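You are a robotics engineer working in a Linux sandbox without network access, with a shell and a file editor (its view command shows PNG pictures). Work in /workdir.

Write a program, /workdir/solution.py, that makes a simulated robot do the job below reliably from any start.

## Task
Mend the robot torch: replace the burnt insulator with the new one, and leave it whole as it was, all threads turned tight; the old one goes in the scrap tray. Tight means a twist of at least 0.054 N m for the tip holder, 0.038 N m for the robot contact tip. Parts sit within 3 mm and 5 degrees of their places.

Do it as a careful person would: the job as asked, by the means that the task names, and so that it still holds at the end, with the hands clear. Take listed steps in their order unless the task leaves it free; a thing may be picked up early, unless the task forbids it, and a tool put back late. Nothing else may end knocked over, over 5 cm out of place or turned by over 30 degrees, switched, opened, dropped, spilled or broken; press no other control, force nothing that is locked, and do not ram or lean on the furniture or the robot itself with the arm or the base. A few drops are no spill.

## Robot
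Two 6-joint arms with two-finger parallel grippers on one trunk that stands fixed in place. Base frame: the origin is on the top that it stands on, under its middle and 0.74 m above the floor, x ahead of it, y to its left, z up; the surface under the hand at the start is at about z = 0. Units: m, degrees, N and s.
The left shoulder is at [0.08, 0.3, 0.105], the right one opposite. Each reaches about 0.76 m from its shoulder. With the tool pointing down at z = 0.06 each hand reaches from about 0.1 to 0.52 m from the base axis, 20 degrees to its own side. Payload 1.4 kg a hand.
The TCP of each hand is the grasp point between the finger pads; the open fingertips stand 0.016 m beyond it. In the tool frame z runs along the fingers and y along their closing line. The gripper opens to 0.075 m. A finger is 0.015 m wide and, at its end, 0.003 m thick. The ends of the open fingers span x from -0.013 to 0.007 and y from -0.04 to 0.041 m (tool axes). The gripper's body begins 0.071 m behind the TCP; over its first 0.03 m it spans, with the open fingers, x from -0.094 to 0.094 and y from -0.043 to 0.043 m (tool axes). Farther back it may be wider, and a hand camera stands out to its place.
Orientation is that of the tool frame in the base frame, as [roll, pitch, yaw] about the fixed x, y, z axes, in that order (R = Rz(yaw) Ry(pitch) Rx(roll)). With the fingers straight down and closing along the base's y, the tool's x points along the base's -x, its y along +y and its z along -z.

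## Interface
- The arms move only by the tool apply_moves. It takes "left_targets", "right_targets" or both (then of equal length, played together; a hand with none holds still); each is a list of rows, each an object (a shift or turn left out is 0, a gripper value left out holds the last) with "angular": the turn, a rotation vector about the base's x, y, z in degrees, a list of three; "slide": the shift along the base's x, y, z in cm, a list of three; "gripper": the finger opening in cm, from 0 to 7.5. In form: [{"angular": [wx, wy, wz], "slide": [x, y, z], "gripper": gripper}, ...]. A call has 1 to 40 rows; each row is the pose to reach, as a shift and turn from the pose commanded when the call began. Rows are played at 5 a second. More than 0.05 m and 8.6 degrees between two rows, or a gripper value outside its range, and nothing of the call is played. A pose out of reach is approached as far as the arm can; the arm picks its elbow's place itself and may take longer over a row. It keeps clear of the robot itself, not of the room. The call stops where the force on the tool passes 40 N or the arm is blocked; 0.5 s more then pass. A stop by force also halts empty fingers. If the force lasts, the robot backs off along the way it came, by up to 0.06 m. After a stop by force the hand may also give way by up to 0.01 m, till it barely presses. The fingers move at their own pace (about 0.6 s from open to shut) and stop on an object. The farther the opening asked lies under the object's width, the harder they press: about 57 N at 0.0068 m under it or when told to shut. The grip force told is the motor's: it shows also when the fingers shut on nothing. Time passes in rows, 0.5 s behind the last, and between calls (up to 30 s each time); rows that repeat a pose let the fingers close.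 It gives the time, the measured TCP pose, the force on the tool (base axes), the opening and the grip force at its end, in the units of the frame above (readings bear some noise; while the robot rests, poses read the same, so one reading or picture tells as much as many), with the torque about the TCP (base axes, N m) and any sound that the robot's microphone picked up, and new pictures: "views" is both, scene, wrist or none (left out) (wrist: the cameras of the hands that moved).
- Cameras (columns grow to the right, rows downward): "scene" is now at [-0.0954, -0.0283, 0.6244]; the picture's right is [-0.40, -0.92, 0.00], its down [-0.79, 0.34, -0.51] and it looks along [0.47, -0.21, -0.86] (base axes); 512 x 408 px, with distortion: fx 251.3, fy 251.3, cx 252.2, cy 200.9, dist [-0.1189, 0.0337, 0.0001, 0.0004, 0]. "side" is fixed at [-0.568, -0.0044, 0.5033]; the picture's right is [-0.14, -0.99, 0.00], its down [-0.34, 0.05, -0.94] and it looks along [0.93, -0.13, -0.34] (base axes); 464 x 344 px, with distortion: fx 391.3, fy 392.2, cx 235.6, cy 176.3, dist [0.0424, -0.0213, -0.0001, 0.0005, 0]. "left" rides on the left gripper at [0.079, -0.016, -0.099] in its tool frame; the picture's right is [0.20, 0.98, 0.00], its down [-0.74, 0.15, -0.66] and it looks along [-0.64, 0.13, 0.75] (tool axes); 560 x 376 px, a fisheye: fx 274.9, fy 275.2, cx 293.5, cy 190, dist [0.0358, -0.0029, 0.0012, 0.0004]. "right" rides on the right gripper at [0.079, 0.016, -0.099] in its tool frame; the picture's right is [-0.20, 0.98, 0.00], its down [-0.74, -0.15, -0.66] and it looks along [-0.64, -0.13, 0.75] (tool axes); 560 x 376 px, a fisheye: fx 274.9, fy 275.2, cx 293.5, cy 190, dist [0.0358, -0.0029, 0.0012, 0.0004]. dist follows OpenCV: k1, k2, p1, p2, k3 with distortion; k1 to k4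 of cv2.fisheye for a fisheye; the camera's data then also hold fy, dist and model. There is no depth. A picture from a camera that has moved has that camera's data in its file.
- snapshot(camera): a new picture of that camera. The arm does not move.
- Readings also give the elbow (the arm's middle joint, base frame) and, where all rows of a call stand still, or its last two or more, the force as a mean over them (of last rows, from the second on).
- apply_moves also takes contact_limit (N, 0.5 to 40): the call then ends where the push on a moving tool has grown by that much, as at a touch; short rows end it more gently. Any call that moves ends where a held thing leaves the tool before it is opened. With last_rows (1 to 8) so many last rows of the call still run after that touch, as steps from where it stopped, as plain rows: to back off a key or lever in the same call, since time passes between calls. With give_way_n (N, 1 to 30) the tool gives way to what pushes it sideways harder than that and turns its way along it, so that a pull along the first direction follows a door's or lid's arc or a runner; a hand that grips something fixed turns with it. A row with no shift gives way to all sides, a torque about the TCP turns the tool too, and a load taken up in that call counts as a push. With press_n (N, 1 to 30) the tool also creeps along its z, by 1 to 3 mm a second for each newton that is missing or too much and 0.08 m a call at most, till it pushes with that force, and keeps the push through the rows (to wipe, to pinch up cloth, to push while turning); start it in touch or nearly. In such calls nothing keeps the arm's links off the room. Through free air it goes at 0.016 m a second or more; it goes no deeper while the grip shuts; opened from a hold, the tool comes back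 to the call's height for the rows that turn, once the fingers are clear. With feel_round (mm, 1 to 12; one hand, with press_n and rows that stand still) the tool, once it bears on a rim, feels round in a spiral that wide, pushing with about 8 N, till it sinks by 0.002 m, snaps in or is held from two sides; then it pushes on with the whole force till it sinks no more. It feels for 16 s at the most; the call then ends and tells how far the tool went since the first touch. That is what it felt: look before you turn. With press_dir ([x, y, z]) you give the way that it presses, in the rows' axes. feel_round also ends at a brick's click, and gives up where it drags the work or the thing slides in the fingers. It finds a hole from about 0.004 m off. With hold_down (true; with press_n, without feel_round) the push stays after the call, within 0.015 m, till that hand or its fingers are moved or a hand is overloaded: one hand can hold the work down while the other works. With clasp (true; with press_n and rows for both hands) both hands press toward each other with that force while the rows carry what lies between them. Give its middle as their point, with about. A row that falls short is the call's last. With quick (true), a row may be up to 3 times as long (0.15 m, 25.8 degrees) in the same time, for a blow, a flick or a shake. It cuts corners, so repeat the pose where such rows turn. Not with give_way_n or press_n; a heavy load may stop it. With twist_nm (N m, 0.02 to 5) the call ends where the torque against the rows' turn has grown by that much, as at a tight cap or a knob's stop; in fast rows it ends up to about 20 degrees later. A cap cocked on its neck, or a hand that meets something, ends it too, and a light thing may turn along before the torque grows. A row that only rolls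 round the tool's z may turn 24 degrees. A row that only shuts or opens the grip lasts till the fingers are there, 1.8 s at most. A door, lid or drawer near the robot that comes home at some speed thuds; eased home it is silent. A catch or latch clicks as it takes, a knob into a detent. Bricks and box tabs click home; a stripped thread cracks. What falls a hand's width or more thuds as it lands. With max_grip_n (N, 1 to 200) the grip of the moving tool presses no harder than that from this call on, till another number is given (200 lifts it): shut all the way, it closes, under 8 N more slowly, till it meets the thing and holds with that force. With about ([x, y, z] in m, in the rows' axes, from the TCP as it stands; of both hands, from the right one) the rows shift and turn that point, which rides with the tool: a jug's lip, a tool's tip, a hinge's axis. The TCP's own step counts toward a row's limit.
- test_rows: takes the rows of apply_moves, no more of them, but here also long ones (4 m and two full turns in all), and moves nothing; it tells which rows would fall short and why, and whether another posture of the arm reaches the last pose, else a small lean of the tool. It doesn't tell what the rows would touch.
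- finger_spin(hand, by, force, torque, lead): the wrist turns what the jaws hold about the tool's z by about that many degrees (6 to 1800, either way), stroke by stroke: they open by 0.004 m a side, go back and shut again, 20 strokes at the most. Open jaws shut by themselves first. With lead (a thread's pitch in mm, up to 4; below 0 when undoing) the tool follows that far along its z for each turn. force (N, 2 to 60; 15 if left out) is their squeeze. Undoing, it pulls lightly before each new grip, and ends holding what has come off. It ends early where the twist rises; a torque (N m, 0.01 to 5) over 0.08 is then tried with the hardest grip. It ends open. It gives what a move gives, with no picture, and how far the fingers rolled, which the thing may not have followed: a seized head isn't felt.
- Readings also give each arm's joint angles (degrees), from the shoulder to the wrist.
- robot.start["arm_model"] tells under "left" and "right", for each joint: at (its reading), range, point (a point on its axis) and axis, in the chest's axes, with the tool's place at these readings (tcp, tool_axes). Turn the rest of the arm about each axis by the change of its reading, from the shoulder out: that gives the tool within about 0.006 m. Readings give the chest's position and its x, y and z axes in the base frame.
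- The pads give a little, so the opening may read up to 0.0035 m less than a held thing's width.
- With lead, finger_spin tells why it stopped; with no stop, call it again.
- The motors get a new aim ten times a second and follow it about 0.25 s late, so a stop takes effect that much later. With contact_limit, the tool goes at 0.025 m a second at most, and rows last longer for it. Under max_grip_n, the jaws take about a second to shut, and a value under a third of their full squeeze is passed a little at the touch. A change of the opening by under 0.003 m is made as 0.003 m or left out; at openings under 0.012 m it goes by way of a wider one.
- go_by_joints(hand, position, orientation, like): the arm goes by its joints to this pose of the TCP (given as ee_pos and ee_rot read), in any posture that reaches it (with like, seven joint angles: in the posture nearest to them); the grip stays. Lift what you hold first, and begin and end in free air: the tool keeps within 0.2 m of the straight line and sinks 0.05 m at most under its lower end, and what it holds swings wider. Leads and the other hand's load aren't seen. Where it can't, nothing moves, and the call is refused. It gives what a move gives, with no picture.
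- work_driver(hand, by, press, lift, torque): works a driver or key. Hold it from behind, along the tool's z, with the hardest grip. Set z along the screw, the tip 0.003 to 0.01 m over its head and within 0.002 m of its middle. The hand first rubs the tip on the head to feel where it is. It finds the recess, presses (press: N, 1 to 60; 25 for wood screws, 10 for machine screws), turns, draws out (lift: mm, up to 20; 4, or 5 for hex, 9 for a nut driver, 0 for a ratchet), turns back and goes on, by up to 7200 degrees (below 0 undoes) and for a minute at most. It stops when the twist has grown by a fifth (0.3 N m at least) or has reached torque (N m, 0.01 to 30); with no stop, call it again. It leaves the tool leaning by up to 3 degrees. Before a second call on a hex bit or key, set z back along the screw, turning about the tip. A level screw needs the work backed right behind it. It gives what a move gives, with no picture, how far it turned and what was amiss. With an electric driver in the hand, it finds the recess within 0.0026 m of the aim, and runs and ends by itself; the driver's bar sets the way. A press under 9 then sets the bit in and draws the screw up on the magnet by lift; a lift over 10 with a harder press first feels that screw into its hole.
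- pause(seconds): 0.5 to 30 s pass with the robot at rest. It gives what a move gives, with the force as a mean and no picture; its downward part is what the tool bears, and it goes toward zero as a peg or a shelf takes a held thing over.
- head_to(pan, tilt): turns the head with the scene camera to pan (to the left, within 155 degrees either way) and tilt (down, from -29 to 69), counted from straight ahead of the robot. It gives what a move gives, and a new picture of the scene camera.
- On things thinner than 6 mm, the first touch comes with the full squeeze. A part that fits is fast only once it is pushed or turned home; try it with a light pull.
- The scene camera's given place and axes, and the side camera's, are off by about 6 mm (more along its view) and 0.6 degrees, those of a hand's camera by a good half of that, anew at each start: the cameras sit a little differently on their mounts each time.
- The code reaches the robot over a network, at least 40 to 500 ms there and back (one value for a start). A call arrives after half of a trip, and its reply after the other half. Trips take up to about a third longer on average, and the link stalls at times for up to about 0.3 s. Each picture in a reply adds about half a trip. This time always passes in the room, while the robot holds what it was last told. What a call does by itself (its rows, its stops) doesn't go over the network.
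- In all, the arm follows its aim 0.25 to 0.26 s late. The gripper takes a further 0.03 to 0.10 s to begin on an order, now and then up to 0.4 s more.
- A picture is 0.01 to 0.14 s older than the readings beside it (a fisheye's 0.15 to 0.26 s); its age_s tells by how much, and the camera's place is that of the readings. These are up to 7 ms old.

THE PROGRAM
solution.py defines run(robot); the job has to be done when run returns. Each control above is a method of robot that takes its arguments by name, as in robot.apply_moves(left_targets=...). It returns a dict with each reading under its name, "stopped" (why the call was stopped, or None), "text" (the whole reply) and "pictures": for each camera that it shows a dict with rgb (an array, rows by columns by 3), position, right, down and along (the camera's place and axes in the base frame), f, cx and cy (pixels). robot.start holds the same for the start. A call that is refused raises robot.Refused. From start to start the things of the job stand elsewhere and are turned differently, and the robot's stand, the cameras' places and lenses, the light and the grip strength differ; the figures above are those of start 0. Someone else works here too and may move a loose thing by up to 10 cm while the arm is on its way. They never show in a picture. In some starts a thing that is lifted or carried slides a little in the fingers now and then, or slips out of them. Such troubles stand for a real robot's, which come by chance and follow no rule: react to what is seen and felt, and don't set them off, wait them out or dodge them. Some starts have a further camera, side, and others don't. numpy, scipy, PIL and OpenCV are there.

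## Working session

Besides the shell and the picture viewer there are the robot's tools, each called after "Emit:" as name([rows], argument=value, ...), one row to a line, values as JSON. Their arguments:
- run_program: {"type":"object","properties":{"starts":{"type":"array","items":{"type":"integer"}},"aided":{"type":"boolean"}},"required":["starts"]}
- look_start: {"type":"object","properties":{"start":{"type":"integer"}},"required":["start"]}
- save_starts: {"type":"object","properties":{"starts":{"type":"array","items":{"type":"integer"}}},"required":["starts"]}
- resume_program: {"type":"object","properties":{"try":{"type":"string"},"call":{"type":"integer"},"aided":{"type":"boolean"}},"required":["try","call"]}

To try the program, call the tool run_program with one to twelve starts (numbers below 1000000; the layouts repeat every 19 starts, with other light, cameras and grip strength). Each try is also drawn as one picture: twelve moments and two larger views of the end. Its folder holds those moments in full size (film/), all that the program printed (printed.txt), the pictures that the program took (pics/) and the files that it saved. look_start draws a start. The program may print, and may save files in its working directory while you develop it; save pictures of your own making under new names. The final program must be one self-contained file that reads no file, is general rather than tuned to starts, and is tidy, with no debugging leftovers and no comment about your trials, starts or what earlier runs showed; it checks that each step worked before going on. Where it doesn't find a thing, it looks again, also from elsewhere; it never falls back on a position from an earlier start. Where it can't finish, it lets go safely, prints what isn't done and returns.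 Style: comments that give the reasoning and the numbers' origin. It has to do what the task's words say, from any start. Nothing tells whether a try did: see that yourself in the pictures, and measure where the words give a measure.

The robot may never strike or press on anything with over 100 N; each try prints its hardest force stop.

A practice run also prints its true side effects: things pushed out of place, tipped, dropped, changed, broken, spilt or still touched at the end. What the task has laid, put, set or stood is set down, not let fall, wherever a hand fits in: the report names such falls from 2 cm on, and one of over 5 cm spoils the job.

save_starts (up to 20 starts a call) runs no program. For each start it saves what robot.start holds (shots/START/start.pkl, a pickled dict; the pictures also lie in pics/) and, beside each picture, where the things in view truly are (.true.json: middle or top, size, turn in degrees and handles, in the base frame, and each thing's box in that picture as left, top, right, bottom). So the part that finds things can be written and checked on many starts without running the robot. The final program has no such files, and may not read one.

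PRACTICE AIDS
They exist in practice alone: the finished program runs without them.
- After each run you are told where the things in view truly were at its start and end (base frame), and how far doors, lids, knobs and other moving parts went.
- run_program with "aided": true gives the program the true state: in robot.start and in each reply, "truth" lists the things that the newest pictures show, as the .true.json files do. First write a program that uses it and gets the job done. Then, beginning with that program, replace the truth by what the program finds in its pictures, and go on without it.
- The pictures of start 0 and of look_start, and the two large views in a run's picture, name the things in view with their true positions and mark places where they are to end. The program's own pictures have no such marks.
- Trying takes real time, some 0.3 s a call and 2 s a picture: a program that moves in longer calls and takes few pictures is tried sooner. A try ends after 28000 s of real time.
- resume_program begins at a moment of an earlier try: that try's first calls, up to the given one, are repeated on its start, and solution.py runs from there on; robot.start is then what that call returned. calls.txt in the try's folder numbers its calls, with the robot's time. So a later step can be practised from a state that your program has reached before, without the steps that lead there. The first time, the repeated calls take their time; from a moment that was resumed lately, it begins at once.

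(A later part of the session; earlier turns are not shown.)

```bash
cd /workdir; cat src/e_room.py
```

```text
# ---------------------------------------------------------------- the things

class Part:
    """A round part of the torch. Lengths are given in mm, from pictures of the parts, and kept in m.

    `band` is the stretch of it that has its colour, `seat` the height of its foot on the whole torch,
    `mouth` that of the edge that it must pass on its way there and `over` the top of what it goes onto.
    The fingertips hold it `pinch` above its foot, where it is `across` wide, with `squeeze` newtons.
    """

    def __init__(self, name, colour, shape, squeeze, **lengths):
        self.name, self.colour, self.shape, self.squeeze = name, colour, shape, squeeze
        for key, length in lengths.items():
            setattr(self, key, np.multiply(length, MM))


RING = Shape([(0, 10, 12, 10)], [(12, 10, "far"), (12, 6.5, "all"), (0, 10, "near")])
RING_SIZES = dict(radius=10, height=12, band=(1, 11), seat=70, mouth=82, over=82, pinch=3, across=20)
BURNT = Part("burnt insulator", "dark", RING, 15, **RING_SIZES)
FRESH = Part("new insulator", "red", RING, 15, **RING_SIZES)
NOZZLE = Part("nozzle", "copper",
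              Shape([(1, 13.35, 6, 13.35), (11, 14, 20, 14), (25, 13.35, 62, 13.35), (66, 13.35, 94, 10.2)],
                    [(94, 10.2, "far"), (0, 13.35, "near")]),
              40, radius=14, height=94, band=(8, 80), seat=48, mouth=112, over=140, pinch=44, across=26.7)
DIFFUSER = Part("diffuser", "white", Shape([(0, 10, 18, 10)], [(18, 10, "far"), (18, 6.5, "all"), (0, 10, "near")]),
                15, radius=10, height=18, band=(1, 17), seat=94, mouth=134, over=140, pinch=4, across=20)
# The tip stays in its holder: 9 mm of thread, a hexagon 17 across and 12 high, a neck, and the tip from 40 up.
HOLDER = Part("tip holder", "copper",
              Shape([(24, 6.1, 38, 6.1), (41, 6, 59, 6), (61, 5.7, 67, 3.4)], [(67, 3.4, "far"), (40, 6.05, "near")]),
              25, radius=10, height=67, band=(42, 64), seat=73, mouth=82, over=82, pinch=12.5, across=17)
TRAY_AREA, TRAY_FLOOR = 0.011, 0.004


def colours(view):
    """Masks of a picture's colours, judged against the grey table top so that the light drops out."""
    if not hasattr(view, "colours"):
        rgb = cv2.GaussianBlur(view.rgb.astype(np.float32), (0, 0), 0.8) + 1
        h, w = rgb.shape[:2]
        grid = np.dstack(np.meshgrid(np.arange(w), np.arange(h)))
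        free = view.shows(grid, 0) & ~view.hidden
        level = np.log(rgb)
        tint = level[..., [0, 2]] - level[..., 1:2]
        spots = view.on_plane(grid[::4, ::4], 0.0)
        table = (free & (np.abs(tint).max(2) < 0.16) & (rgb[..., 1] > 45))[::4, ::4]
        table &= np.linalg.norm(spots - [0.25, 0.0, 0.0], axis=2) < 0.55
        grey = np.median(level[::4, ::4][table], 0) if table.sum() > 20 else np.log([110.0] * 3)
        r, g, b = np.moveaxis(level - grey, 2, 0)
        hue, rich, light = np.degrees(np.arctan2(g - b, r - g)), np.hypot(r - g, g - b), np.exp(g)
        # Measured hues: insulator 11, nozzle and tip 42 to 46, brass 70, tray 78; their richness is 0.65 and more.
        masks = {"red": (np.abs(hue) < 26) & (rich > 0.5) & (r > -1.2),
                 "copper": (hue > 28) & (hue < 57) & (rich > 0.52) & (r > -1.2),
                 "yellow": (hue > 68) & (hue < 95) & (rich > 0.9) & (r > -0.4),
                 "white": (light > 1.15 * cv2.blur(light, (41, 41))) & (light > 0.7) & (rich < 0.35),
                 "pale": (light > 0.62) & (rich < 0.35),
                 "dark": (light < 0.55) & (rich < 0.5) & (r > g),
                 "table": (rich < 0.11) & (light > 0.58) & (light < 1.45)}
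        view.colours = {name: mask & free for name, mask in masks.items()}
        view.colours["seen"] = free
    return view.colours


def looked_up(view, mask, points):
    """The mask's value at the pixels of points; False outside the picture."""
    pixels = view.pixels(points)
    inside = view.shows(pixels, 1) & ((points - view.p) @ view.R[:, 2] > 0.5 * np.linalg.norm(points - view.p, axis=-1))
    u, v = np.moveaxis(np.where(inside[..., None], np.round(pixels), 0).astype(int), -1, 0)
    return mask[v, u] & inside


def blobs(view, colour, z, area):
    """Patches of a colour with about this area (m2), with table round them: their places at height z, best first.

    The table round them tells the real parts from those printed on the leaflet.
    """
    masks = colours(view)
    _, _, stats, middles = cv2.connectedComponentsWithStats(masks[colour].astype(np.uint8))
    around = np.array([heading(a) * r for a in range(0, 360, 15) for r in np.sqrt(area) + np.array([0.01, 0.025, 0.04])])
    found = []
    for pixels, middle in zip(stats[1:, cv2.CC_STAT_AREA], middles[1:]):
        point = view.on_plane(middle, z)
        size = pixels * (norm(point - view.p) / view.focal[0]) ** 2 / area
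        if 0.15 < size < 3 and norm(point[:2]) < 0.8:
            ring = at_height(point, 0.0) + around
            bare = looked_up(view, masks["table"], ring).sum() / (looked_up(view, masks["seen"], ring).sum() + 5)
            if bare > 0.2:
                found.append((min(size, 1 / size) * min(bare, 0.5), point))
    return [point for _, point in sorted(found, key=lambda f: -f[0])]


def square_of_shifts(half, step):
    line = np.arange(-half, half + step / 2, step)
    return np.array([(x, y, 0.0) for x in line for y in line])


def part_blobs(view, part, z):
    """Where a part standing at height z may have its foot."""
    area = 2 * part.radius * max(np.ptp(part.band) * 0.8, 2 * part.radius)
    return [at_height(point, z) for point in blobs(view, part.colour, z + part.band.mean(), area)]


def coloured(view, part, foot, axis=UP):
    """The share of the part's visible middle line that has its colour."""
    middle = foot + np.linspace(*part.band, 9)[:, None] * axis
    toward = unit(np.cross(axis, np.cross(view.p - foot, axis)))
    points = np.vstack([middle + turn(axis * a) @ toward * part.across * 0.35 for a in (-30, 30)])
    masks = colours(view)
    colour = "pale" if part.colour == "white" else part.colour  # white is grey in the hand's shadow
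    return looked_up(view, masks[colour], points).sum() / (looked_up(view, masks["seen"], points).sum() + 1)


def sight(views, part, foot, half):
    """The foot of a part that stands upright within `half` of there, at that height; None if it doesn't."""
    shifts = square_of_shifts(half, max(0.7 * MM, half / 20))
    foot = foot + shifts[search_shape(views, part.shape, foot, shifts).argmax()]
    x, _, share = fit_shape(views, part.shape, lambda x: (foot + x * MM, UP), [3, 3, 0.6])
    foot = foot + x * MM
    return foot if share > 0.5 and np.mean([coloured(view, part, foot) for view in views]) > 0.3 else None


def intersect(sightings, z):
    """The foot that best suits (view, foot) pairs and a height known to 0.7 mm.

    The first joint's play shifts each view by about 0.8 mm. The last view is that of the arm as
    it stands, so it counts most.
    """
    H = np.outer(UP, UP) / 0.7 ** 2
    g = H @ UP * z
    for k, (view, foot) in enumerate(sightings):
        ray = unit(foot - view.p)
        across = (np.eye(3) - np.outer(ray, ray)) / (0.25 if k == len(sightings) - 1 else 0.8) ** 2
        H, g = H + across, g + across @ foot
    return np.linalg.solve(H, g)


def silhouette(view, foot, axis, radius, height):
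    """A mask of a cylinder in a picture."""
    out = unit(np.cross(axis, [0.3, 0.9, 0.1]))
    circle = turn(np.arange(0, 360, 30.0)[:, None] * axis) @ out * radius
    points = np.vstack([foot + circle, foot + axis * height + circle])
    mask = np.zeros(view.rgb.shape[:2], np.uint8)
    if ((points - view.p) @ view.R[:, 2]).min() > 0.01:
        cv2.fillConvexPoly(mask, cv2.convexHull(np.round(view.pixels(points)).astype(np.int32)), 1)
    return mask > 0


class Room:
    """What the hand must keep clear of: upright posts, points on tall things, and a map of the bare table."""

    CELL = 4 * MM
    CORNER = np.array([-0.2, -0.8])
    LOW = 0.027  # whatever covers the table is taken to be as high as the tray,
    CLAMP, CLAMP_REACH = 0.05, 0.125  # but near the torch as high as its clamp

    def __init__(self):
        self.cells = np.dstack([*np.meshgrid(np.arange(260.0), np.arange(400.0), indexing="ij"), np.zeros((260, 400))])
        self.cells[..., :2] = self.CORNER + self.cells[..., :2] * self.CELL
        self.bare = np.zeros((260, 400), bool)
        self.posts = {}  # name: (foot, radius, top)
        self.cloud = None
        self.to_low = self.to_clamp = np.zeros((260, 400))

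    def add_points(self, points):
        """Keep the calibration's points that lie on something tall, such as the leaflet. Lone ones are mismatches."""
        points = points[(points[:, 2] > 0.06) & (np.linalg.norm((points - self.posts["torch"][0])[:, :2], axis=1) > 0.07)]
        if len(points) > 2:
            points = points[cKDTree(points).query(points, 3)[0][:, 2] < 0.03]
        self.cloud = cKDTree(points) if len(points) else None

    def add_views(self, views):
        """Where these pictures show the table steeply enough, it is bare if one of them says so."""
        seen, bare = np.zeros_like(self.bare), np.zeros_like(self.bare)
        for view in views:
            masks = colours(view)
            grain = np.ones((7, 7) if view.fisheye else (5, 5), np.uint8)
            # The loose insulator is kept as a post; thin grey strips are the torch's steel, not the table.
            table = masks["table"] | (cv2.dilate(masks["red"].astype(np.uint8), np.ones((9, 9), np.uint8)) > 0)
            table = cv2.morphologyEx(table.astype(np.uint8), cv2.MORPH_OPEN, grain) > 0
            behind = ~masks["seen"] | getattr(view, "carried", False)
            for foot, radius, top in self.posts.values():
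                behind |= silhouette(view, at_height(foot, 0.0), UP, radius + 4 * MM, top + 4 * MM) & ~table
            behind = cv2.dilate(behind.astype(np.uint8), grain) > 0
            steep = np.linalg.norm((self.cells - view.p)[..., :2], axis=2) < 2 * view.p[2]
            seen |= steep & looked_up(view, ~behind, self.cells)
            bare |= steep & looked_up(view, table, self.cells)
        covered = cv2.morphologyEx((seen & ~bare).astype(np.uint8), cv2.MORPH_OPEN, np.ones((2, 2), np.uint8)) > 0
        self.bare = np.where(seen | bare, ~covered, self.bare)
        near = np.linalg.norm((self.cells - self.posts["torch"][0])[..., :2], axis=2) < self.CLAMP_REACH
        self.to_low = distance_transform_edt(self.bare) * self.CELL
        self.to_clamp = distance_transform_edt(self.bare | ~near) * self.CELL

    def on_map(self, values, points):
        return sample(values, ((points[..., :2] - self.CORNER) / self.CELL)[..., ::-1])

    def gaps(self, points, ignore=()):
        """Each point's distance from the nearest thing; 0 inside it."""
        above = lambda top: np.maximum(points[..., 2] - top, 0)
        gap = np.minimum(np.hypot(self.on_map(self.to_low, points), above(self.LOW)),
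                         np.hypot(self.on_map(self.to_clamp, points), above(self.CLAMP)))
        for name, (foot, radius, top) in self.posts.items():
            if name not in ignore:
                beside = np.maximum(np.linalg.norm((points - foot)[..., :2], axis=-1) - radius, 0)
                gap = np.minimum(gap, np.hypot(beside, above(top)))
        if self.cloud is not None:
            gap = np.minimum(gap, np.maximum(self.cloud.query(points, distance_upper_bound=0.1)[0] - 0.02, 0))
        return gap


def hand_points(opening):
    """Points all over the hand, in its frame: fingers that widen to their rail, the body and the camera's bracket."""
    points = []
    for z in (16, 8, 0, -10, -20, -30, -42, -54):
        back, thick = np.interp(z, (-54, -38, 16), (-92, -56, -7)), np.interp(z, (-54, -12, 16), (25, 8, 3))
        points += [(x, side * (opening / MM / 2 + y), z) for x in np.linspace(back, 7, int((7 - back) / 15) + 2)
                   for side in (-1, 1) for y in (0, thick)]
    points += [(x, y, -66) for x in np.linspace(-94, 94, 13) for y in np.linspace(-52, 52, 8)]
    points += [(x, y, z) for x in (-94, -45, 0, 50, 105) for y in (-52, -17, 17, 52) for z in (-95, -130)]
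    return np.array(points) * MM
```

```bash
cd /workdir; sed -n 1,420p src/f_job.py
```

```text
# ---------------------------------------------------------------- the job

class Hold:
    """How a part sits between the fingers: the tool's lean when the part is upright, and its foot in the tool frame."""

    PINCH = np.array([1.0, 0.0, 15.5]) * MM  # the middle of the fingertips' edges

    def __init__(self, part, lean, foot=None):
        self.part, self.lean = part, lean
        self.axis = tool_axes(0, lean).T @ UP
        # Leaning lowers one corner of the fingertips, 4.5 mm from their middle.
        self.foot = self.PINCH - self.axis * (part.pinch + 4.5 * MM * abs(self.axis[0])) if foot is None else foot

    def pose(self, foot, yaw):
        """The tool's pose that stands the part on this point."""
        R = tool_axes(yaw, self.lean)
        return foot - R @ self.foot, R

    def points(self):
        circle = turn(np.arange(0, 360, 60.0)[:, None] * self.axis) @ [0.0, self.part.radius, 0.0]
        return np.vstack([self.foot + self.axis * z + circle for z in np.linspace(0, self.part.height, 4)])


class Job:
    SPREAD = 14 * MM  # how much wider than a part the fingers open
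    PITCH = 1.25 * MM  # the holder's thread, M8
    FREE = 4 * MM  # how far above its seat the holder rests when its thread is out
    # Viewpoints for the calibration, round the nozzle: outward, leftward, height, yaw, lean, the lean's direction.
    # They move every joint both ways and keep the fingertips 2 cm above the nozzle.
    VIEWPOINTS = [(-0.03, 0.0, 0.19, 0, 20, 0), (-0.08, 0.06, 0.20, -35, 25, -20), (0.03, 0.09, 0.22, -70, 30, -10),
                  (0.0, 0.04, 0.185, -75, 12, 0), (-0.12, 0.0, 0.24, 0, 25, 0), (-0.10, -0.02, 0.18, 10, 5, 0),
                  (-0.08, -0.06, 0.20, 35, 25, 25), (0.0, -0.04, 0.185, 75, 12, 0), (0.03, -0.09, 0.22, 70, 30, 10),
                  (0.0, 0.0, 0.26, 0, 35, 0), (-0.04, 0.02, 0.185, -20, 35, 15), (-0.02, -0.01, 0.185, 20, 20, -20)]

    def __init__(self, robot):
        self.robot = robot
        self.room = Room()
        self.hand = self.hold = self.torch = self.tray = None
        self.feet = {}  # where each part's foot is, while it is not in the hand
        self.flats = None  # a yaw at which the fingers meet flats of the holder's hexagon

    # ------------------------------------------------------------ moving about

    def outward(self, point):
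        return bearing(point - self.hand.chain.foot)

    def clearance(self, p, R, opening, ignore=(), carried=None):
        """The least gap between the hand, in any of these poses, and the room."""
        points = hand_points(opening)
        tips = points[:, 2] > -0.015
        if carried is not None:
            points, tips = np.vstack([points, carried.points()]), np.r_[tips, [True] * 24]
        points = np.atleast_2d(p)[:, None] + points @ np.reshape(R, (-1, 3, 3)).transpose(0, 2, 1)
        return min(self.room.gaps(points, ignore).min(), points[:, ~tips, 2].min())

    def travel(self, p, R, opening=None):
        """Go up, across and down to a pose, no higher than it takes to pass everything by 18 mm."""
        hand = self.hand
        p0, R0 = hand.pose()
        best = (-1.0, None)
        for z in np.arange(max(p0[2], p[2]), 0.3, 0.015):
            ends = [(at_height(a, z), hand.leant(at_height(a, z), A)) for a, A in ((p0, R0), (p, R))]
            if any(A is None for _, A in ends):
                continue
            up, down = hand.line(*ends[0], 0.02), hand.line(p, R, 0.015, start=ends[1])
            qa, qb = (hand.joints_for(*end)[0] for end in ends)
            rows = max(norm(ends[1][0] - ends[0][0]) / 0.025, norm(turn_of(ends[1][1] @ ends[0][1].T)) / 7.5)
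            across = np.linspace(qa, qb, int(rows) + 2)
            path = np.vstack([up[:-1], across, down])
            if np.isfinite(path).all():
                gap = self.clearance(*hand.pose(across), max(hand.width, opening or 0), carried=self.hold)
                best = max(best, (gap, path), key=lambda option: option[0] - 1e-3 * (option[1] is path))
                if gap > 0.018:
                    break
        if best[0] < 0.004:
            raise Trouble("there is no clear way for the hand")
        stopped = hand.follow(best[1], opening=opening)
        self.check_grip()
        if stopped:
            raise Trouble(f"the arm was stopped on its way ({stopped})")

    def check_grip(self):
        if self.hold is not None and self.hand.width < 0.5 * self.hold.part.across:
            part = self.hold.part
            self.feet[part] = at_height(self.held_foot(), 0.0)
            self.hold = None
            raise Astray(f"the {part.name} left the fingers")

    def held_foot(self):
        p, R = self.hand.pose()
        return p + R @ self.hold.foot

    def best_yaw(self, hold, foot, rise, ignore, yaws=None):
        """(merit, yaw) for taking or leaving a part at this foot and `rise` above it; the merit is mostly clearance."""
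        out = self.outward(foot)
        yaws = out + (np.arange(-105, 106, 15.0) if yaws is None else wrap(np.asarray(yaws, float) - out))
        p, R = (np.array(a) for a in zip(*[hold.pose(foot, yaw) for yaw in yaws]))
        q = self.hand.joints_for(p - 3 * MM * UP, R) + self.hand.joints_for(p + rise * UP, R)
        opening = hold.part.across + self.SPREAD
        options = [(min(self.clearance(p[k], R[k], opening, ignore), 0.02) - 2e-5 * abs(yaws[k] - out), yaws[k])
                   for k in np.flatnonzero(np.isfinite(q[:, 0]))]
        return max(options, default=(-1.0, out))

    # ------------------------------------------------------------ looking

    def look(self):
        view = self.hand.look()
        if self.hold is not None:
            part = self.hold.part
            view.carried = silhouette(view, view.tool_p + view.tool_R @ (self.hold.foot - 0.01 * self.hold.axis),
                                      view.tool_R @ self.hold.axis, part.radius + 4 * MM, part.height + 0.015)
        return view

    def look_at(self, point, distance, aside=0.0, ignore=()):
        """A picture with the fingers pointing at a point, from about `aside` degrees off the arm's own direction."""
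        hand = self.hand
        for more, other, lean in itertools.product((0.0, 0.03, 0.06, 0.1), (0, -20, 20, -45, 45), (8, 20, 35)):
            R = tool_axes(self.outward(point) + aside + other, lean)
            p = point - (distance + more) * R[:, 2]
            sight_line = np.linspace(p + R @ hand.camera()[0], point, 30)
            if (hand.reaches(p, R) and self.clearance(p, R, hand.width, carried=self.hold) > 0.012
                    and self.room.gaps(sight_line[sight_line[:, 2] > Room.CLAMP], ignore).min(initial=1) > 0):
                self.travel(p, R)
                return self.look()
        return None

    def scene(self, pan=None):
        reply = self.robot.snapshot(camera="scene") if pan is None else self.robot.head_to(pan=float(pan), tilt=60.0)
        return View(reply["pictures"]["scene"])

    def look_around(self):
        """Pictures from one place after another, with the arm and the head swung both ways."""
        yield self.scene()
        for swing in (40, -40, 0, 75, -75):
            yaw = self.outward(self.torch) + swing
            p, R = self.hand.chain.foot + 0.2 * heading(yaw) + 0.21 * UP, tool_axes(yaw, 15)
            if self.hand.reaches(p, R) and self.clearance(p, R, self.hand.width, carried=self.hold) > 0.02:
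                self.travel(p, R)
                yield self.look()
            yield self.scene(bearing(self.torch) - swing / 2)

    def note(self, part, foot):
        """Keep where a part is. Off the torch it is one more post; on it, it makes the torch higher."""
        self.room.posts.pop(part, None)
        self.feet.pop(part, None)
        if foot is not None:
            self.feet[part] = foot
            if not self.on_torch(part):
                self.room.posts[part] = (foot, part.radius, foot[2] + part.height)
        tops = [foot[2] + other.height for other, foot in self.feet.items() if self.on_torch(other)]
        self.room.posts["torch"] = (self.torch, NOZZLE.radius, max(tops + [HOLDER.mouth]))

    def on_torch(self, part):
        return self.feet[part][2] > 0.04 and norm((self.feet[part] - self.torch)[:2]) < 0.01

    def survey(self):
        """Find the torch, calibrate the arm on its side of the table, and find the new insulator and the tray."""
        scenes = [View(self.robot.start["pictures"]["scene"])]
        pan = self.robot.start["head pan, tilt"][0]
        for swing in (0, 25, -25, 50, -50, None):
            found = part_blobs(scenes[-1], NOZZLE, NOZZLE.seat)
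            if found:
                break
            if swing is None:
                raise Trouble("the torch was not found")
            scenes.append(self.scene(pan + swing))
        self.torch = at_height(found[0], 0.0)
        hand = self.hand = Hand(self.robot, "left" if self.torch[1] > 0 else "right")
        p, R = hand.pose()
        hand.move(at_height(p, 0.195), hand.leant(at_height(p, 0.205), R), opening=0.075)
        out, views = self.outward(self.torch), []
        for ahead, left, z, yaw, lean, toward in self.VIEWPOINTS:
            p = self.torch + ahead * heading(out) + left * heading(out + 90) + z * UP
            R = hand.leant(p, tool_axes(out + yaw, lean, out + toward))
            if R is not None:
                q = hand.joints_for(p, R)[0]
                hand.follow(np.linspace(hand.q, q, int(np.abs(q - hand.q).max() / 7) + 2)[1:])
                views.append(hand.look())
                if abs(left) > 0.08:
                    scenes.append(self.scene())
        points = calibrate(hand, views)[0]

        # The arm's own frame is off by up to a centimetre and a degree or so: stand it by the nozzle's axis.
        foot = sight(views, NOZZLE, at_height(self.torch, NOZZLE.seat), 0.035)
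        if foot is None:
            raise Trouble("the hand's camera did not find the nozzle")
        x = fit_shape(views, NOZZLE.shape, lambda x: (foot + x[:3] * MM, turn([*x[3:], 0]) @ UP), [5, 5, 5, 2, 2])[0]
        R = turn([*x[3:], 0]).T
        t = at_height(self.torch, NOZZLE.seat) - R @ (foot + x[:3] * MM)
        hand.chain.shift(R, t)
        for view in views:
            hand.place(view)

        for part in (NOZZLE, DIFFUSER, HOLDER, BURNT):
            self.note(part, at_height(self.torch, part.seat))
        other = Hand(self.robot, "right" if hand.side == "left" else "left")
        # The robot itself: the head's pole on its foot, both arms' bases, and the idle hand.
        self.room.posts.update(pole=(np.zeros(3), 0.025, 0.7), socket=(np.zeros(3), 0.06, 0.03),
                               base=(hand.chain.foot, 0.05, 0.25), plate=(hand.chain.foot, 0.11, 0.01),
                               far_base=(other.chain.foot, 0.1, 0.4), idle=(other.pose()[0], 0.11, 0.4))
        self.room.add_points(points @ R.T + t)
        self.room.add_views(scenes)
        self.room.add_views(views)
        pictures = itertools.chain(scenes[::-1], self.look_around())
        while self.tray is None or FRESH not in self.feet:
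            view = next(pictures, None)
            if view is None:
                raise Trouble("the tray was not found" if self.tray is None else "the new insulator was not found")
            if self.tray is None:
                self.tray = next(iter(blobs(view, "yellow", 0.012, TRAY_AREA)), None)
            if FRESH not in self.feet:
                self.note(FRESH, next(iter(part_blobs(view, FRESH, 0.0)), None))

    def locate(self, part):
        """Find a part that stands on the table: where it was, else anywhere. Returns two close pictures of it."""
        z = self.feet[part][2]
        places = itertools.chain([self.feet[part]], (f for view in self.look_around() for f in part_blobs(view, part, z)))
        for foot in itertools.islice(places, 10):
            self.note(part, foot)
            sightings = []
            for aside in (-30, 30, -30):
                view = self.look_at(self.feet[part] + part.height * UP, 0.045, aside, (part,))
                guesses = [] if view is None else [self.feet[part]] + part_blobs(view, part, z)
                foot = next((f for f in (sight([view], part, g, 0.014) for g in guesses) if f is not None), None)
                if foot is None:
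                    break
                sightings = [] if norm(foot - self.feet[part]) > 0.02 else sightings + [(view, foot)]
                self.note(part, at_height(foot, z))
                if len(sightings) == 2:
                    self.note(part, at_height(intersect(sightings, z), z))
                    return sightings
        self.note(part, None)
        raise Trouble(f"the {part.name} was not found")

    def check_hold(self):
        """Look at the part in the fingers, and take over its new place if it has slid. Returns the picture."""
        view, hold = self.look(), self.hold
        self.check_grip()
        p, R, shape = view.tool_p, view.tool_R, hold.part.shape

        def changed(x):
            axis = Hold(hold.part, hold.lean + x[2]).axis
            pivot = hold.foot + hold.axis * hold.part.pinch
            return Hold(hold.part, hold.lean + x[2], pivot - axis * (hold.part.pinch - x[0] * MM) + [x[1] * MM, 0, 0])

        def placed(x):
            new = changed(x)
            return p + R @ new.foot + R[:, 1] * x[3] * MM, R @ new.axis

        x, doubt, share = fit_shape([view], shape, placed, [3, 1, 3, 0.4])
        self.seen_hold = (x, doubt, share)
        return view

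    # ------------------------------------------------------------ taking and leaving

    def choose_hold(self, part, foot):
        """The lean and yaw to take a part with: clear of its neighbours, and with reach enough at the torch."""
        goals = [at_height(self.torch, part.over + 0.012)]
        if part is BURNT:
            goals.append(at_height(self.tray + 0.02 * heading(self.outward(self.tray)), 0.055))
        options = []
        for lean in (0,) if part is HOLDER else (6, 10, 14, 18, 24, 32, 40):
            hold = Hold(part, lean)
            if all(self.hand.reaches(*hold.pose(goal, self.outward(goal))) for goal in goals):
                yaws = self.flats + np.arange(0, 360, 60) if part is HOLDER else None
                rise = part.over + 0.008 - foot[2] if self.on_torch(part) else 0.025
                merit, yaw = self.best_yaw(hold, foot, rise, self.underneath(part), yaws)
                options.append((merit - 1e-4 * lean, yaw, hold))
        merit, yaw, hold = max(options, key=lambda option: option[0], default=(-1.0, 0.0, None))
        if merit < -0.002:
            raise Trouble(f"the hand has no room to take the {part.name}")
        return hold, yaw

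    def underneath(self, part):
        """The posts that the fingers are meant to straddle at a part."""
        return ("torch",) if self.on_torch(part) else (part, DIFFUSER) if part is HOLDER else (part,)

    def reach_for(self, part):
        """Bring the open fingers round a part. Returns the hold that they will have, and their yaw."""
        hand = self.hand
        sightings = [] if self.on_torch(part) else self.locate(part)
        if sightings:
            self.room.add_views([view for view, _ in sightings])
        hold, yaw = self.choose_hold(part, self.feet[part])
        self.travel(*hold.pose(self.feet[part] + 0.015 * UP, yaw), opening=part.across + self.SPREAD)
        if sightings:
            view = self.look()
            foot = sight([view], part, self.feet[part], 4 * MM)
            if foot is None:
                raise Astray(f"the {part.name} has been moved")
            self.note(part, intersect(sightings + [(view, foot)], self.feet[part][2]))
        p, R = hold.pose(self.feet[part], yaw)
        if hand.move(p, R, 0.005, contact_limit=10):
            raise Astray(f"the fingers met something on their way to the {part.name}")
        hand.settle(p, R, Hold.PINCH, 0.7 * MM)
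        return hold, yaw

    def close_on(self, hold):
        """Shut the fingers on a part, and work out its place in them from where the arm has come to rest."""
        hand, part = self.hand, hold.part
        hand.grip(0.0, part.squeeze)
        if not -3.5 * MM < hand.width - part.across < 2 * MM:
            hand.grip(part.across + self.SPREAD)
            raise Astray(f"the fingers did not close on the {part.name}")
        p, R = hand.pose()
        up = R.T @ UP
        self.hold = Hold(part, np.degrees(np.arctan2(-up[0], -up[2])), R.T @ (self.feet[part] - p) * [1, 0, 1])
        self.note(part, None)

    def bring(self, foot, yaw, step=0.004, **options):
        """Move the held part's foot to a point. Returns how far above it the foot has stayed."""
        self.hand.move(*self.hold.pose(foot, yaw), step, **options)
        self.check_grip()
        return self.held_foot()[2] - foot[2]

    def take(self, part):
        """Grip a part and lift it clear of what it stands on."""
        hold, yaw = self.reach_for(part)
        foot = self.feet[part]
        height = part.over + 0.007 if self.on_torch(part) else foot[2] + 0.02
        self.close_on(hold)
        if part is NOZZLE and foot[2] > 0.04:
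            # The push fit lets go at about 17 N, and the arm is about 1 N/mm stiff.
            if self.bring(foot + 0.035 * UP, yaw, free=False) < -0.012:
                raise Trouble("the nozzle did not come off")
        self.bring(at_height(foot, height), yaw, 0.007, free=False)

    def let_go(self, foot):
        part, self.hold = self.hold.part, None
        self.hand.grip(part.across + self.SPREAD)
        self.note(part, foot)
        if part is HOLDER:
            self.flats = self.hand.yaw()

    def step_back(self, rise):
        """Raise the open hand."""
        p, R = self.hand.pose()
        p = p + rise * UP
        leant = self.hand.leant(p, R)
        self.hand.move(p, R if leant is None else leant, 0.008)

    def stand_down(self, spot, yaw):
        """Lower the held part till it bears on something (the arm stays behind its aim), and let go of it."""
        self.bring(spot + 3 * MM * UP, yaw, 0.005)
        for depth in np.arange(3, 16, 3) * MM:
            if self.bring(spot - depth * UP, yaw, 0.002, free=False) > 1.5 * MM:
                break
        self.let_go(at_height(self.held_foot(), spot[2]))

    def free_spot(self, hold):
        """A bare place and a yaw to stand the held part, near the torch but out of the way of all later moves."""
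        grid = np.array([self.hand.chain.foot + r * heading(self.outward(self.torch) + a)
                         for r in np.arange(0.16, 0.39, 0.012) for a in np.arange(-75, 76, 3)])
        away = lambda point: np.linalg.norm((grid - point)[:, :2], axis=1)
        others = [self.tray, self.torch, np.zeros(3)] + [f for part, f in self.feet.items() if not self.on_torch(part)]
        # The hand reaches 0.11 m out from what it holds; 5 cm of bare table is room for the fingers.
        bare = self.room.gaps(grid)
        merit = (np.minimum(np.min([away(o) for o in others], 0), 0.135) + 2 * np.minimum(bare, 0.05)
                 - 0.1 * away(self.torch))
        for k in np.argsort(-merit)[:60]:
            room, yaw = self.best_yaw(hold, grid[k], 0.04, ())
            if hold.part is DIFFUSER:
                room = min(room, self.best_yaw(Hold(HOLDER, 0), grid[k] + 0.009 * UP, 0.03, ())[0])
            if bare[k] > 0.03 and room > 0.008:
                return grid[k], yaw
        raise Trouble(f"there is no free place for the {hold.part.name}")

    def park(self):
        """Stand the held part on the table."""
        part = self.hold.part
        for _ in range(4):
            spot, yaw = self.free_spot(self.hold)
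            self.travel(*self.hold.pose(spot + 0.04 * UP - 0.025 * heading(yaw), yaw))
            self.room.add_views([self.check_hold()])
            if self.room.gaps(spot[None])[0] > 0.025:
                break
        else:
            raise Trouble(f"there is no free place for the {part.name}")
        self.bring(spot + 0.02 * UP, yaw, 0.015)
        self.stand_down(spot, yaw)
        self.step_back(0.025)
        foot = sight([self.look()], part, self.feet[part], 6 * MM)
        if foot is None:
            raise Astray(f"the {part.name} did not stay standing")
        self.note(part, at_height(foot, 0.0))

    def insert(self, axis, mouth, rest, yaw):
        """Feed the held part over or into an edge at height `mouth`, and down to `rest`, pressing a few newtons."""
        hand = self.hand
        entered = lambda: self.held_foot()[2] < mouth - 2.5 * MM
        for attempt in range(5):
            if attempt:
                self.bring(at_height(axis, mouth + 0.009), yaw, free=False)
                self.check_hold()
            above, below = at_height(axis, mouth + 2.5 * MM), at_height(axis, mouth - 5.5 * MM)
            self.bring(above, yaw, 0.005)
            hand.settle(*self.hold.pose(above, yaw), self.hold.foot)
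            self.bring(below, yaw, 0.0015, free=False)
            # Resting on the edge, it is rubbed round in widening circles till it drops in.
            for radius in np.array([1.2, 1.8, 2.4, 3.0, 3.6, 4.2]) * MM:
                if not entered():
                    p, R = self.hold.pose(below, yaw)
                    circle = [p + radius * heading(yaw + 90 * attempt + a) for a in range(0, 391, 30)]
                    hand.follow(hand.joints_for(np.array(circle + [p]), R, margin=0.0), free=False)
                    self.check_grip()
            self.seen_insert = attempt
            if entered():
                break
        else:
            raise Astray(f"the {self.hold.part.name} did not go in")
        axis = (axis + self.held_foot()) / 2
        for press in np.array([2.5, 6] if self.hold.part is not NOZZLE else [0, 10, 17, 24, 30]) * MM:
            self.bring(at_height(axis, rest - press), yaw, 0.004, free=False)
            if self.held_foot()[2] < rest + 0.7 * MM and (self.hold.part is not NOZZLE or press > 0.02):
                break
        foot = self.held_foot()
        self.bring(foot - 1.5 * MM * UP, yaw, 0.01, free=False)
        return foot[2]
```

```bash
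cd /workdir; sed -n 420,670p src/f_job.py; cat dev/x.py dev/build.py dev/show.py
```

```text
        return foot[2]

    def put_on(self, yaws=None):
        """Put the held part on the torch. The holder only comes to rest on its thread, and stays in the fingers."""
        part = self.hold.part
        rest = part.seat + (self.FREE if part is HOLDER else 0.0)
        yaw = self.best_yaw(self.hold, at_height(self.torch, rest), part.over + 0.008 - rest, ("torch",), yaws)[1]
        self.travel(*self.hold.pose(at_height(self.torch, part.over + 0.009), yaw))
        self.check_hold()
        if part.over > part.mouth:
            above = at_height(self.torch, part.over + 0.004)
            self.bring(above, yaw)
            self.hand.settle(*self.hold.pose(above, yaw), self.hold.foot, 1.2 * MM)
        height = self.insert(self.torch, part.mouth, rest, yaw)
        if part is not HOLDER:
            self.let_go(at_height(self.torch, height))
            self.step_back(0.02)
            self.check_seat(part)

    def check_seat(self, part):
        """Measure in a picture how high a part sits on the torch."""
        view = self.look()
        foot = at_height(self.torch, part.seat)
        shifts = np.arange(-3, 20, 0.5)[:, None] * MM * UP
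        foot = foot + shifts[search_shape([view], part.shape, foot, shifts).argmax()]
        x, _, share = fit_shape([view], part.shape, lambda x: (foot + x * MM, UP), [0.4, 0.4, 3])
        foot = at_height(self.torch, foot[2] + x[2] * MM)
        self.seen_seat = (foot[2] - part.seat, share, coloured(view, part, foot))
        self.note(part, at_height(self.torch, part.seat))

    def scrap(self):
        """Set the held part down in the middle of the tray."""
        places = itertools.chain([self.tray], (p for view in self.look_around()
                                               for p in blobs(view, "yellow", 0.012, TRAY_AREA)))
        for place in itertools.islice(places, 8):
            for _ in range(3):
                view = self.look_at(at_height(place, 0.01), 0.12)
                if view is None:
                    break
                yellow = looked_up(view, colours(view)["yellow"], self.room.cells + 0.012 * UP)
                depth = distance_transform_edt(cv2.morphologyEx(yellow.astype(np.uint8), cv2.MORPH_CLOSE, np.ones((5, 5))))
                if depth.max() * Room.CELL < 0.015:
                    break
                middle = self.room.cells[depth > 0.8 * depth.max()].mean(0)
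                shift, place = norm((middle - place)[:2]), middle
                if depth.max() * Room.CELL > 0.032 and shift < 0.04:
                    self.tray = at_height(place, TRAY_FLOOR)
                    return self.into_tray()
        raise Trouble("the tray was not found")

    def into_tray(self):
        part = self.hold.part
        # The map counts the tray as solid, so the hand's room is judged with the part on its rim.
        merit, yaw = self.best_yaw(self.hold, self.tray + 0.03 * UP, 0.017, ())
        self.travel(*self.hold.pose(self.tray + 0.045 * UP, yaw))
        view = self.check_hold()
        ring = self.tray + np.array([0.022 * heading(a) for a in range(0, 360, 20)])
        seen = looked_up(view, colours(view)["seen"] & ~view.carried, ring)
        if looked_up(view, colours(view)["yellow"], ring)[seen].sum() < 0.7 * seen.sum():
            return self.scrap()
        self.stand_down(self.tray, yaw)
        self.step_back(0.03)
        self.look()
        self.room.posts.pop(part, None)

    # ------------------------------------------------------------ the threads

    def arc(self, hold, z0, z1, yaw0, yaw1):
        """Joint angles that turn the hand about the torch's axis, with the held foot going from z0 to z1."""
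        f = np.linspace(0, 1, int(abs(yaw1 - yaw0) / 7.5) + 2)[1:]
        poses = [hold.pose(at_height(self.torch, z0 + k * (z1 - z0)), yaw0 + k * (yaw1 - yaw0)) for k in f]
        path = self.hand.joints_for(*(np.array(a) for a in zip(*poses)), margin=0.0)
        if not np.isfinite(path).all():
            raise Trouble("the wrist cannot turn that far")
        return path

    def present_yaw(self):
        out = self.outward(self.torch)
        return out + wrap(self.hand.yaw() - out)

    def regrip(self, hold, z, yaw, squeeze):
        """Open just clear of the hexagon's corners, turn to a yaw, and shut again."""
        if self.hand.width < hold.part.across + 6 * MM:
            self.hand.grip(hold.part.across + 10 * MM)
        self.hand.follow(self.arc(hold, z, z, self.present_yaw(), yaw))
        self.hand.grip(0.0, squeeze)

    def stroke_ends(self):
        """Two yaws on the flats, half a turn apart, about the arm's own direction."""
        low = self.outward(self.torch) - 120
        low += (self.flats - low) % 60
        return low, low + 180

    def unscrew(self):
        """Turn the holder out, tip and all, in half turns, and lift it clear."""
        hand, hold, z = self.hand, Hold(HOLDER, 0), HOLDER.seat
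        out = self.outward(self.torch)
        self.travel(*hold.pose(at_height(self.torch, z + 0.015), out + 20), opening=HOLDER.across + self.SPREAD)
        hand.move(*hold.pose(at_height(self.torch, z), out + 20), 0.005, contact_limit=10)
        # The fingers shut 2 mm further on the flats than on the corners; three light grips tell where the flats are.
        wave = 0.0
        for yaw in out + np.array([20, 0, -20]):
            self.regrip(hold, z, yaw, 8)
            wave -= hand.width * np.exp(6j * np.radians(yaw))
        self.flats = np.degrees(np.angle(wave)) / 6
        low, high = self.stroke_ends()
        for stroke in range(14):
            self.regrip(hold, z, low, HOLDER.squeeze)
            if not -3.5 * MM < hand.width - HOLDER.across < 3 * MM:
                raise Trouble("the fingers did not close on the tip holder")
            z0, z = z, min(z + self.PITCH / 2, HOLDER.seat + self.FREE)
            gripped = hand.pose()[0][2]
            hand.follow(self.arc(hold, z0, z, low, high), free=False)
            if stroke >= 4:
                # A pull of about 6 N: a free holder follows it.
                hand.move(*hold.pose(at_height(self.torch, z + 7 * MM), high), 0.003, free=False)
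                if hand.pose()[0][2] - gripped > 4 * MM:
                    self.hold = Hold(HOLDER, 0, hold.foot + UP * (gripped - hold.pose(at_height(self.torch, z0), low)[0][2]))
                    self.note(HOLDER, None)
                    self.bring(at_height(self.torch, HOLDER.over + 0.008), high, free=False)
                    return
        raise Trouble("the tip holder did not come out")

    def nest(self):
        """Stand the held holder in the parked diffuser, whose bore takes its thread with 2 mm to spare."""
        self.locate(DIFFUSER)
        foot = self.feet[DIFFUSER]
        rest = at_height(foot, DIFFUSER.height - 9 * MM)
        yaw = self.best_yaw(self.hold, rest, 0.03, (DIFFUSER,))[1]
        self.travel(*self.hold.pose(at_height(foot, DIFFUSER.height + 0.012), yaw))
        self.check_hold()
        self.insert(foot, DIFFUSER.height, rest[2], yaw)
        self.let_go(at_height(self.held_foot(), rest[2]))
        self.step_back(0.025)
        foot = sight([self.look()], HOLDER, self.feet[HOLDER], 6 * MM)
        if foot is None:
            raise Astray("the tip holder did not stay standing")
        self.note(HOLDER, at_height(foot, rest[2]))

    def twist(self, hold, z, lag, most):
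        """Turn clockwise in small steps till the wrist stays `lag` degrees behind its aim. Returns whether it did.

        The wrist's angle is a far finer gauge than its torque reading: 0.14 N m a degree beyond 0.45 of friction.
        """
        hand, start = self.hand, self.present_yaw()
        for yaw in np.arange(start - 3, start - most, -3):
            q = self.arc(hold, z, z, yaw, yaw)[-1]
            hand.send([q + hand.sag + np.sign(q - hand.q) * Hand.FRICTION * [1, 1, 1, 1, 1, 0]] * 2)
            if abs(hand.aim[5] - hand.sag[5] - hand.q[5]) > lag:
                hand.follow([hand.q], free=False)
                return True
        return False

    def screw_in(self):
        """Put the held holder in and turn it home."""
        hand, hold, z = self.hand, Hold(HOLDER, 0), HOLDER.seat + self.FREE
        self.put_on([self.outward(self.torch) + 85])
        self.let_go(at_height(self.torch, z))
        for stroke in range(14):
            low, high = self.stroke_ends()
            self.regrip(hold, z, high, HOLDER.squeeze)
            z0, z = z, max(z - self.PITCH / 2, HOLDER.seat)
            # A light push makes the thread catch.
            press = 2.5 * MM if stroke < 2 else 0.0
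            snug = hand.follow(self.arc(hold, z0 - press, z - press, high, low), free=False, twist_nm=0.05)
            self.flats = hand.yaw()
            if snug:
                # The last stretch takes 0.1 N m and ends at a hard stop. 2.3 degrees are 0.26 N m; twice that does no harm.
                self.regrip(hold, z, self.stroke_ends()[1], 40)
                tight = self.twist(hold, z, 2.3, 60)
                self.flats = hand.yaw()
                if tight:
                    break
        else:
            raise Trouble("the tip holder did not come tight")
        hand.grip(HOLDER.across + self.SPREAD)
        self.note(HOLDER, at_height(self.torch, HOLDER.seat))

    def tighten_tip(self):
        """The tip was never undone; a twist of about 0.13 N m on it makes sure that it is tight."""
        hand, hold = self.hand, Hold(HOLDER, 0)
        z = HOLDER.seat + 33 * MM  # brings the fingertips 5 mm above the tip's foot
        yaw = self.outward(self.torch) + 40
        hand.move(*hold.pose(at_height(self.torch, z), self.present_yaw()), 0.008)
        self.check_seat(HOLDER)
        for _ in range(8):
            self.regrip(hold, z, yaw, 40)
            tight = self.twist(hold, z, 1.1, 80)
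            hand.grip(HOLDER.across + self.SPREAD)
            if tight:
                return
        raise Trouble("the contact tip did not come tight")

    # ------------------------------------------------------------ the whole

    def shift(self, part, take, leave):
        """Take a part and leave it somewhere, going after it again if it strays."""
        for _ in range(4):
            try:
                take()
                return leave()
            except Astray as trouble:
                print(f"{trouble}; trying again")
                if self.hold is not None or part not in self.feet or (self.feet[part][2] > 0.02 and not self.on_torch(part)):
                    raise
        raise Trouble(f"the {part.name} kept going astray")

    def steps(self):
        return [("find the torch and the parts", self.survey),
                ("take off the nozzle", lambda: self.shift(NOZZLE, lambda: self.take(NOZZLE), self.park)),
                ("take off the diffuser", lambda: self.shift(DIFFUSER, lambda: self.take(DIFFUSER), self.park)),
                ("unscrew the tip holder", lambda: self.shift(HOLDER, self.unscrew, self.nest)),
                ("put the burnt insulator in the tray", lambda: self.shift(BURNT, lambda: self.take(BURNT), self.scrap)),
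                ("fit the new insulator", lambda: self.shift(FRESH, lambda: self.take(FRESH), self.put_on)),
                ("screw in the tip holder", lambda: self.shift(HOLDER, lambda: self.take(HOLDER), self.screw_in)),
                ("tighten the contact tip", self.tighten_tip),
                ("fit the diffuser", lambda: self.shift(DIFFUSER, lambda: self.take(DIFFUSER), self.put_on)),
                ("push on the nozzle", lambda: self.shift(NOZZLE, lambda: self.take(NOZZLE), self.put_on))]

    def withdraw(self):
        """Set down what the hand holds, and raise it clear."""
        if self.hand is None:
            return
        if self.hold is not None:
            self.park()
        self.hand.grip(0.06)
        self.step_back(max(0.19 - self.hand.pose()[0][2], 0.0))


def run(robot):
    job = Job(robot)
    steps = job.steps()
    try:
        while steps:
            steps[0][1]()
            steps.pop(0)
        print("The torch is mended.")
    except (Trouble, robot.Refused) as trouble:
        print(f"Stopped: {trouble}. Not done: {'; '.join(name for name, _ in steps)}.")
    try:
        job.withdraw()
    except (Trouble, robot.Refused) as trouble:
        print(f"The hand could not be cleared: {trouble}.")
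# ---- dev helpers: logging round the real program
import pickle, copy, time, traceback, sys
np.set_printoptions(precision=2,suppress=True,linewidth=190)
import builtins
def log(*a):
    with open('log.txt','a') as f: builtins.print(*a,file=f)
def say(*a): log('>>>',*a); builtins.print(*a)
class Rec:
    def __init__(s,robot,n=0): s._r=robot; s.n=n; s.start=robot.start; s.Refused=robot.Refused; s.last=robot.start
    def __getattr__(s,k):
        f=getattr(s._r,k)
        def g(**kw):
            r=f(**kw); s.n+=1; s.last=r
            extra=[l for l in r['text'].split('\n') if l.startswith(('heard','stopped')) or 'short' in l]
            if extra: log(f"    ![{s.n}] t={r.get('t')} {extra}")
            return r
        return g
def slim(w): return {k:v for k,v in w.__dict__.items() if k not in ('tones','colours')}
def load_views(path):
    out=[]
    for d in pickle.load(open(path,'rb')):
        v=View.__new__(View); v.__dict__.update(d); out.append(v)
    return out
def truth(r,name):
    for t in r.get('truth',[]) or []:
        if name in t['name'] and 'centre' in t: return t
PARTS={p.name:p for p in (NOZZLE,DIFFUSER,HOLDER,BURNT,FRESH)}
class Pk(pickle.Pickler):
    def persistent_id(s,o):
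        if isinstance(o,Part): return 'P'+o.name
        if isinstance(o,Rec): return 'R'
        if isinstance(o,type) and o in (Job,Hand,Chain,Room,Hold,View): return 'C'+o.__name__
def unpickle(path,robot=None):
    class U(pickle.Unpickler):
        def persistent_load(s,k): return robot if k=='R' else PARTS[k[1:]] if k[0]=='P' else globals()[k[1:]]
    return U(open(path,'rb')).load()
LOG=[]; VIEWS=[]; DEV={}
def _wrap(cls,name,after):
    f=getattr(cls,name)
    def g(self,*a,**k):
        r=f(self,*a,**k); after(self,r,*a,**k); return r
    setattr(cls,name,g)
def _sent(h,r,aims,opening=None,**o):
    LOG.append(dict(n=h.robot.n,t=h.reply['t'],aim=np.array(aims[-1]),q=h.q.copy(),p=h.pose()[0],sag=h.sag.copy(),F=h.force,T=h.torque,w=h.width,o=o,opening=opening,stop=r))
_wrap(Hand,'send',_sent)
def _looked(h,v):
    v.n=h.robot.n; v.truth=h.robot.last.get('truth'); j=DEV.get('job'); v.stage=DEV.get('stage')
    v.held=None if j is None or j.hold is None else (j.hold.part.name,j.hold.lean,j.hold.foot.copy()); VIEWS.append(v)
_wrap(Hand,'look',_looked)
def at(j): return f"[{j.robot.n}|{j.hand.reply['t']:.0f}s]"
def tt(j,part):
    t=truth(j.robot.last,{'nozzle':'nozzle','diffuser':'diffuser'}.get(part.name,part.name))
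    return '' if not t else f" *{t['centre']} y{t['yaw']} t{t['tilt']}"
def _hold(j,v):
    x,d,s=j.seen_hold; log(f"  {at(j)} hold {j.hold.part.name} x={x} +-{d[:3]} share {s:.2f} foot {j.held_foot()*1000}{tt(j,j.hold.part)}")
_wrap(Job,'check_hold',_hold)
_wrap(Job,'check_seat',lambda j,r,part: log(f"  {at(j)} seat {part.name} dz={j.seen_seat[0]*1000:.1f} share {j.seen_seat[1]:.2f} colour {j.seen_seat[2]:.2f}{tt(j,part)}"))
_wrap(Job,'close_on',lambda j,r,hold: log(f"  {at(j)} grip {hold.part.name} w={j.hand.width*1000:.1f} lean {j.hold.lean:.1f} yaw {wrap(j.hand.yaw()-j.outward(j.hand.pose()[0])):.0f} dfoot {(j.hold.foot-hold.foot)*1000} at {j.held_foot()*1000}"))
_wrap(Job,'let_go',lambda j,r,foot: log(f"  {at(j)} let go at {foot*1000}"))
_wrap(Job,'insert',lambda j,r,axis,mouth,rest,yaw: log(f"  {at(j)} inserted round {j.seen_insert} dz={(r-rest)*1000:.1f} dxy={(j.held_foot()-axis)[:2]*1000}"))
_wrap(Job,'twist',lambda j,r,hold,z,lag,most: log(f"  {at(j)} twist {r} lags",np.array([abs(e['aim'][5]-e['sag'][5]-e['q'][5]) for e in LOG[-14:]]).round(1)))
_wrap(Job,'unscrew',lambda j,r: log(f"  {at(j)} unscrewed flats {j.flats%60:.1f} w={j.hand.width*1000:.1f} dfoot {(j.hold.foot-Hold(HOLDER,0).foot)*1000}"))
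def _surveyed(j,r):
    t=truth(j.robot.start,'nozzle')
    log(f"  {at(j)} offset {j.hand.offset} mount {j.hand.mount} torch {j.torch*1000} {t and t['centre']} cloud {j.room.cloud and j.room.cloud.n}")
_wrap(Job,'survey',_surveyed)
_steps=Job.steps
def _logged_steps(job):
    def step(k,name,f):
        def g():
            DEV['stage']=k; DEV['job']=job
            if job.hand is not None:
                reply,job.hand.reply=job.hand.reply,None
                with open(f'{k}.ck','wb') as o: Pk(o).dump((job.robot.n,job.__dict__))
                job.hand.reply=reply
            log(f"{k} {name} (call {job.robot.n}, real {time.time()-DEV['t0']:.0f}s)"); sys.stdout.flush()
            try: f()
            except Exception: log(''.join(l for l in traceback.format_exc().splitlines(True) if 'File' in l or l[0]!=' ')[-500:]); raise
        return name,g
    return [step(k,*s) for k,s in enumerate(_steps(job))][DEV.get('first',0):DEV.get('last',99)]
Job.steps=_logged_steps
_run=run
def run(robot):
    DEV['t0']=time.time(); robot=Rec(robot); globals()['print']=say
    if DEV.get('resume'):
        robot.n,state=unpickle('/workdir/runs/%s/%d.ck'%(DEV['resume'],DEV['first']),robot)
        def init(job,r): job.__dict__.update(state); job.hand.reply=robot.start
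        Job.__init__=init
    try: _run(robot)
    finally:
        pickle.dump(LOG,open('send.pkl','wb')); pickle.dump([slim(v) for v in VIEWS],open('all.views','wb'))
        log(f"end real {time.time()-DEV['t0']:.0f}s")
import sys,glob
src=''.join(open(f).read() for f in sorted(glob.glob('/workdir/src/*.py')))
open('/workdir/dev/core.py','w').write(src)
for e in sys.argv[1:]: src+='\n'+open(e).read()
open('/workdir/solution.py','w').write(src)
import sys; sys.path.insert(0,'/workdir/dev')
exec(open('/workdir/dev/core.py').read()); exec(open('/workdir/dev/x.py').read())
def crop(v,point,w=110,h=150,k=3,marks=()):
    m=np.round(v.pixels(point)).astype(int); im=cv2.resize(v.rgb[...,::-1],None,fx=k,fy=k,interpolation=cv2.INTER_CUBIC)
    for px,col in marks:
        for p in px: cv2.circle(im,tuple(np.round(p*k+(k-1)/2).astype(int)),1,col,-1)
    m=np.clip(m,0,np.array(v.rgb.shape[1::-1])-1)
    im=cv2.copyMakeBorder(im,h*k,h*k,w*k,w*k,0); out=im[(m[1]+h-h//2)*k:(m[1]+h-h//2+h)*k,(m[0]+w-w//2)*k:(m[0]+w-w//2+w)*k]
    return np.ascontiguousarray(out[::-1,::-1] if v.fisheye else out)
def sheet(ims,cols,path='/workdir/pics/a.png'):
    ims=list(ims)+[np.zeros_like(ims[0])]*(-len(ims)%cols)
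    cv2.imwrite(path,np.vstack([np.hstack(ims[i:i+cols]) for i in range(0,len(ims),cols)]))
```

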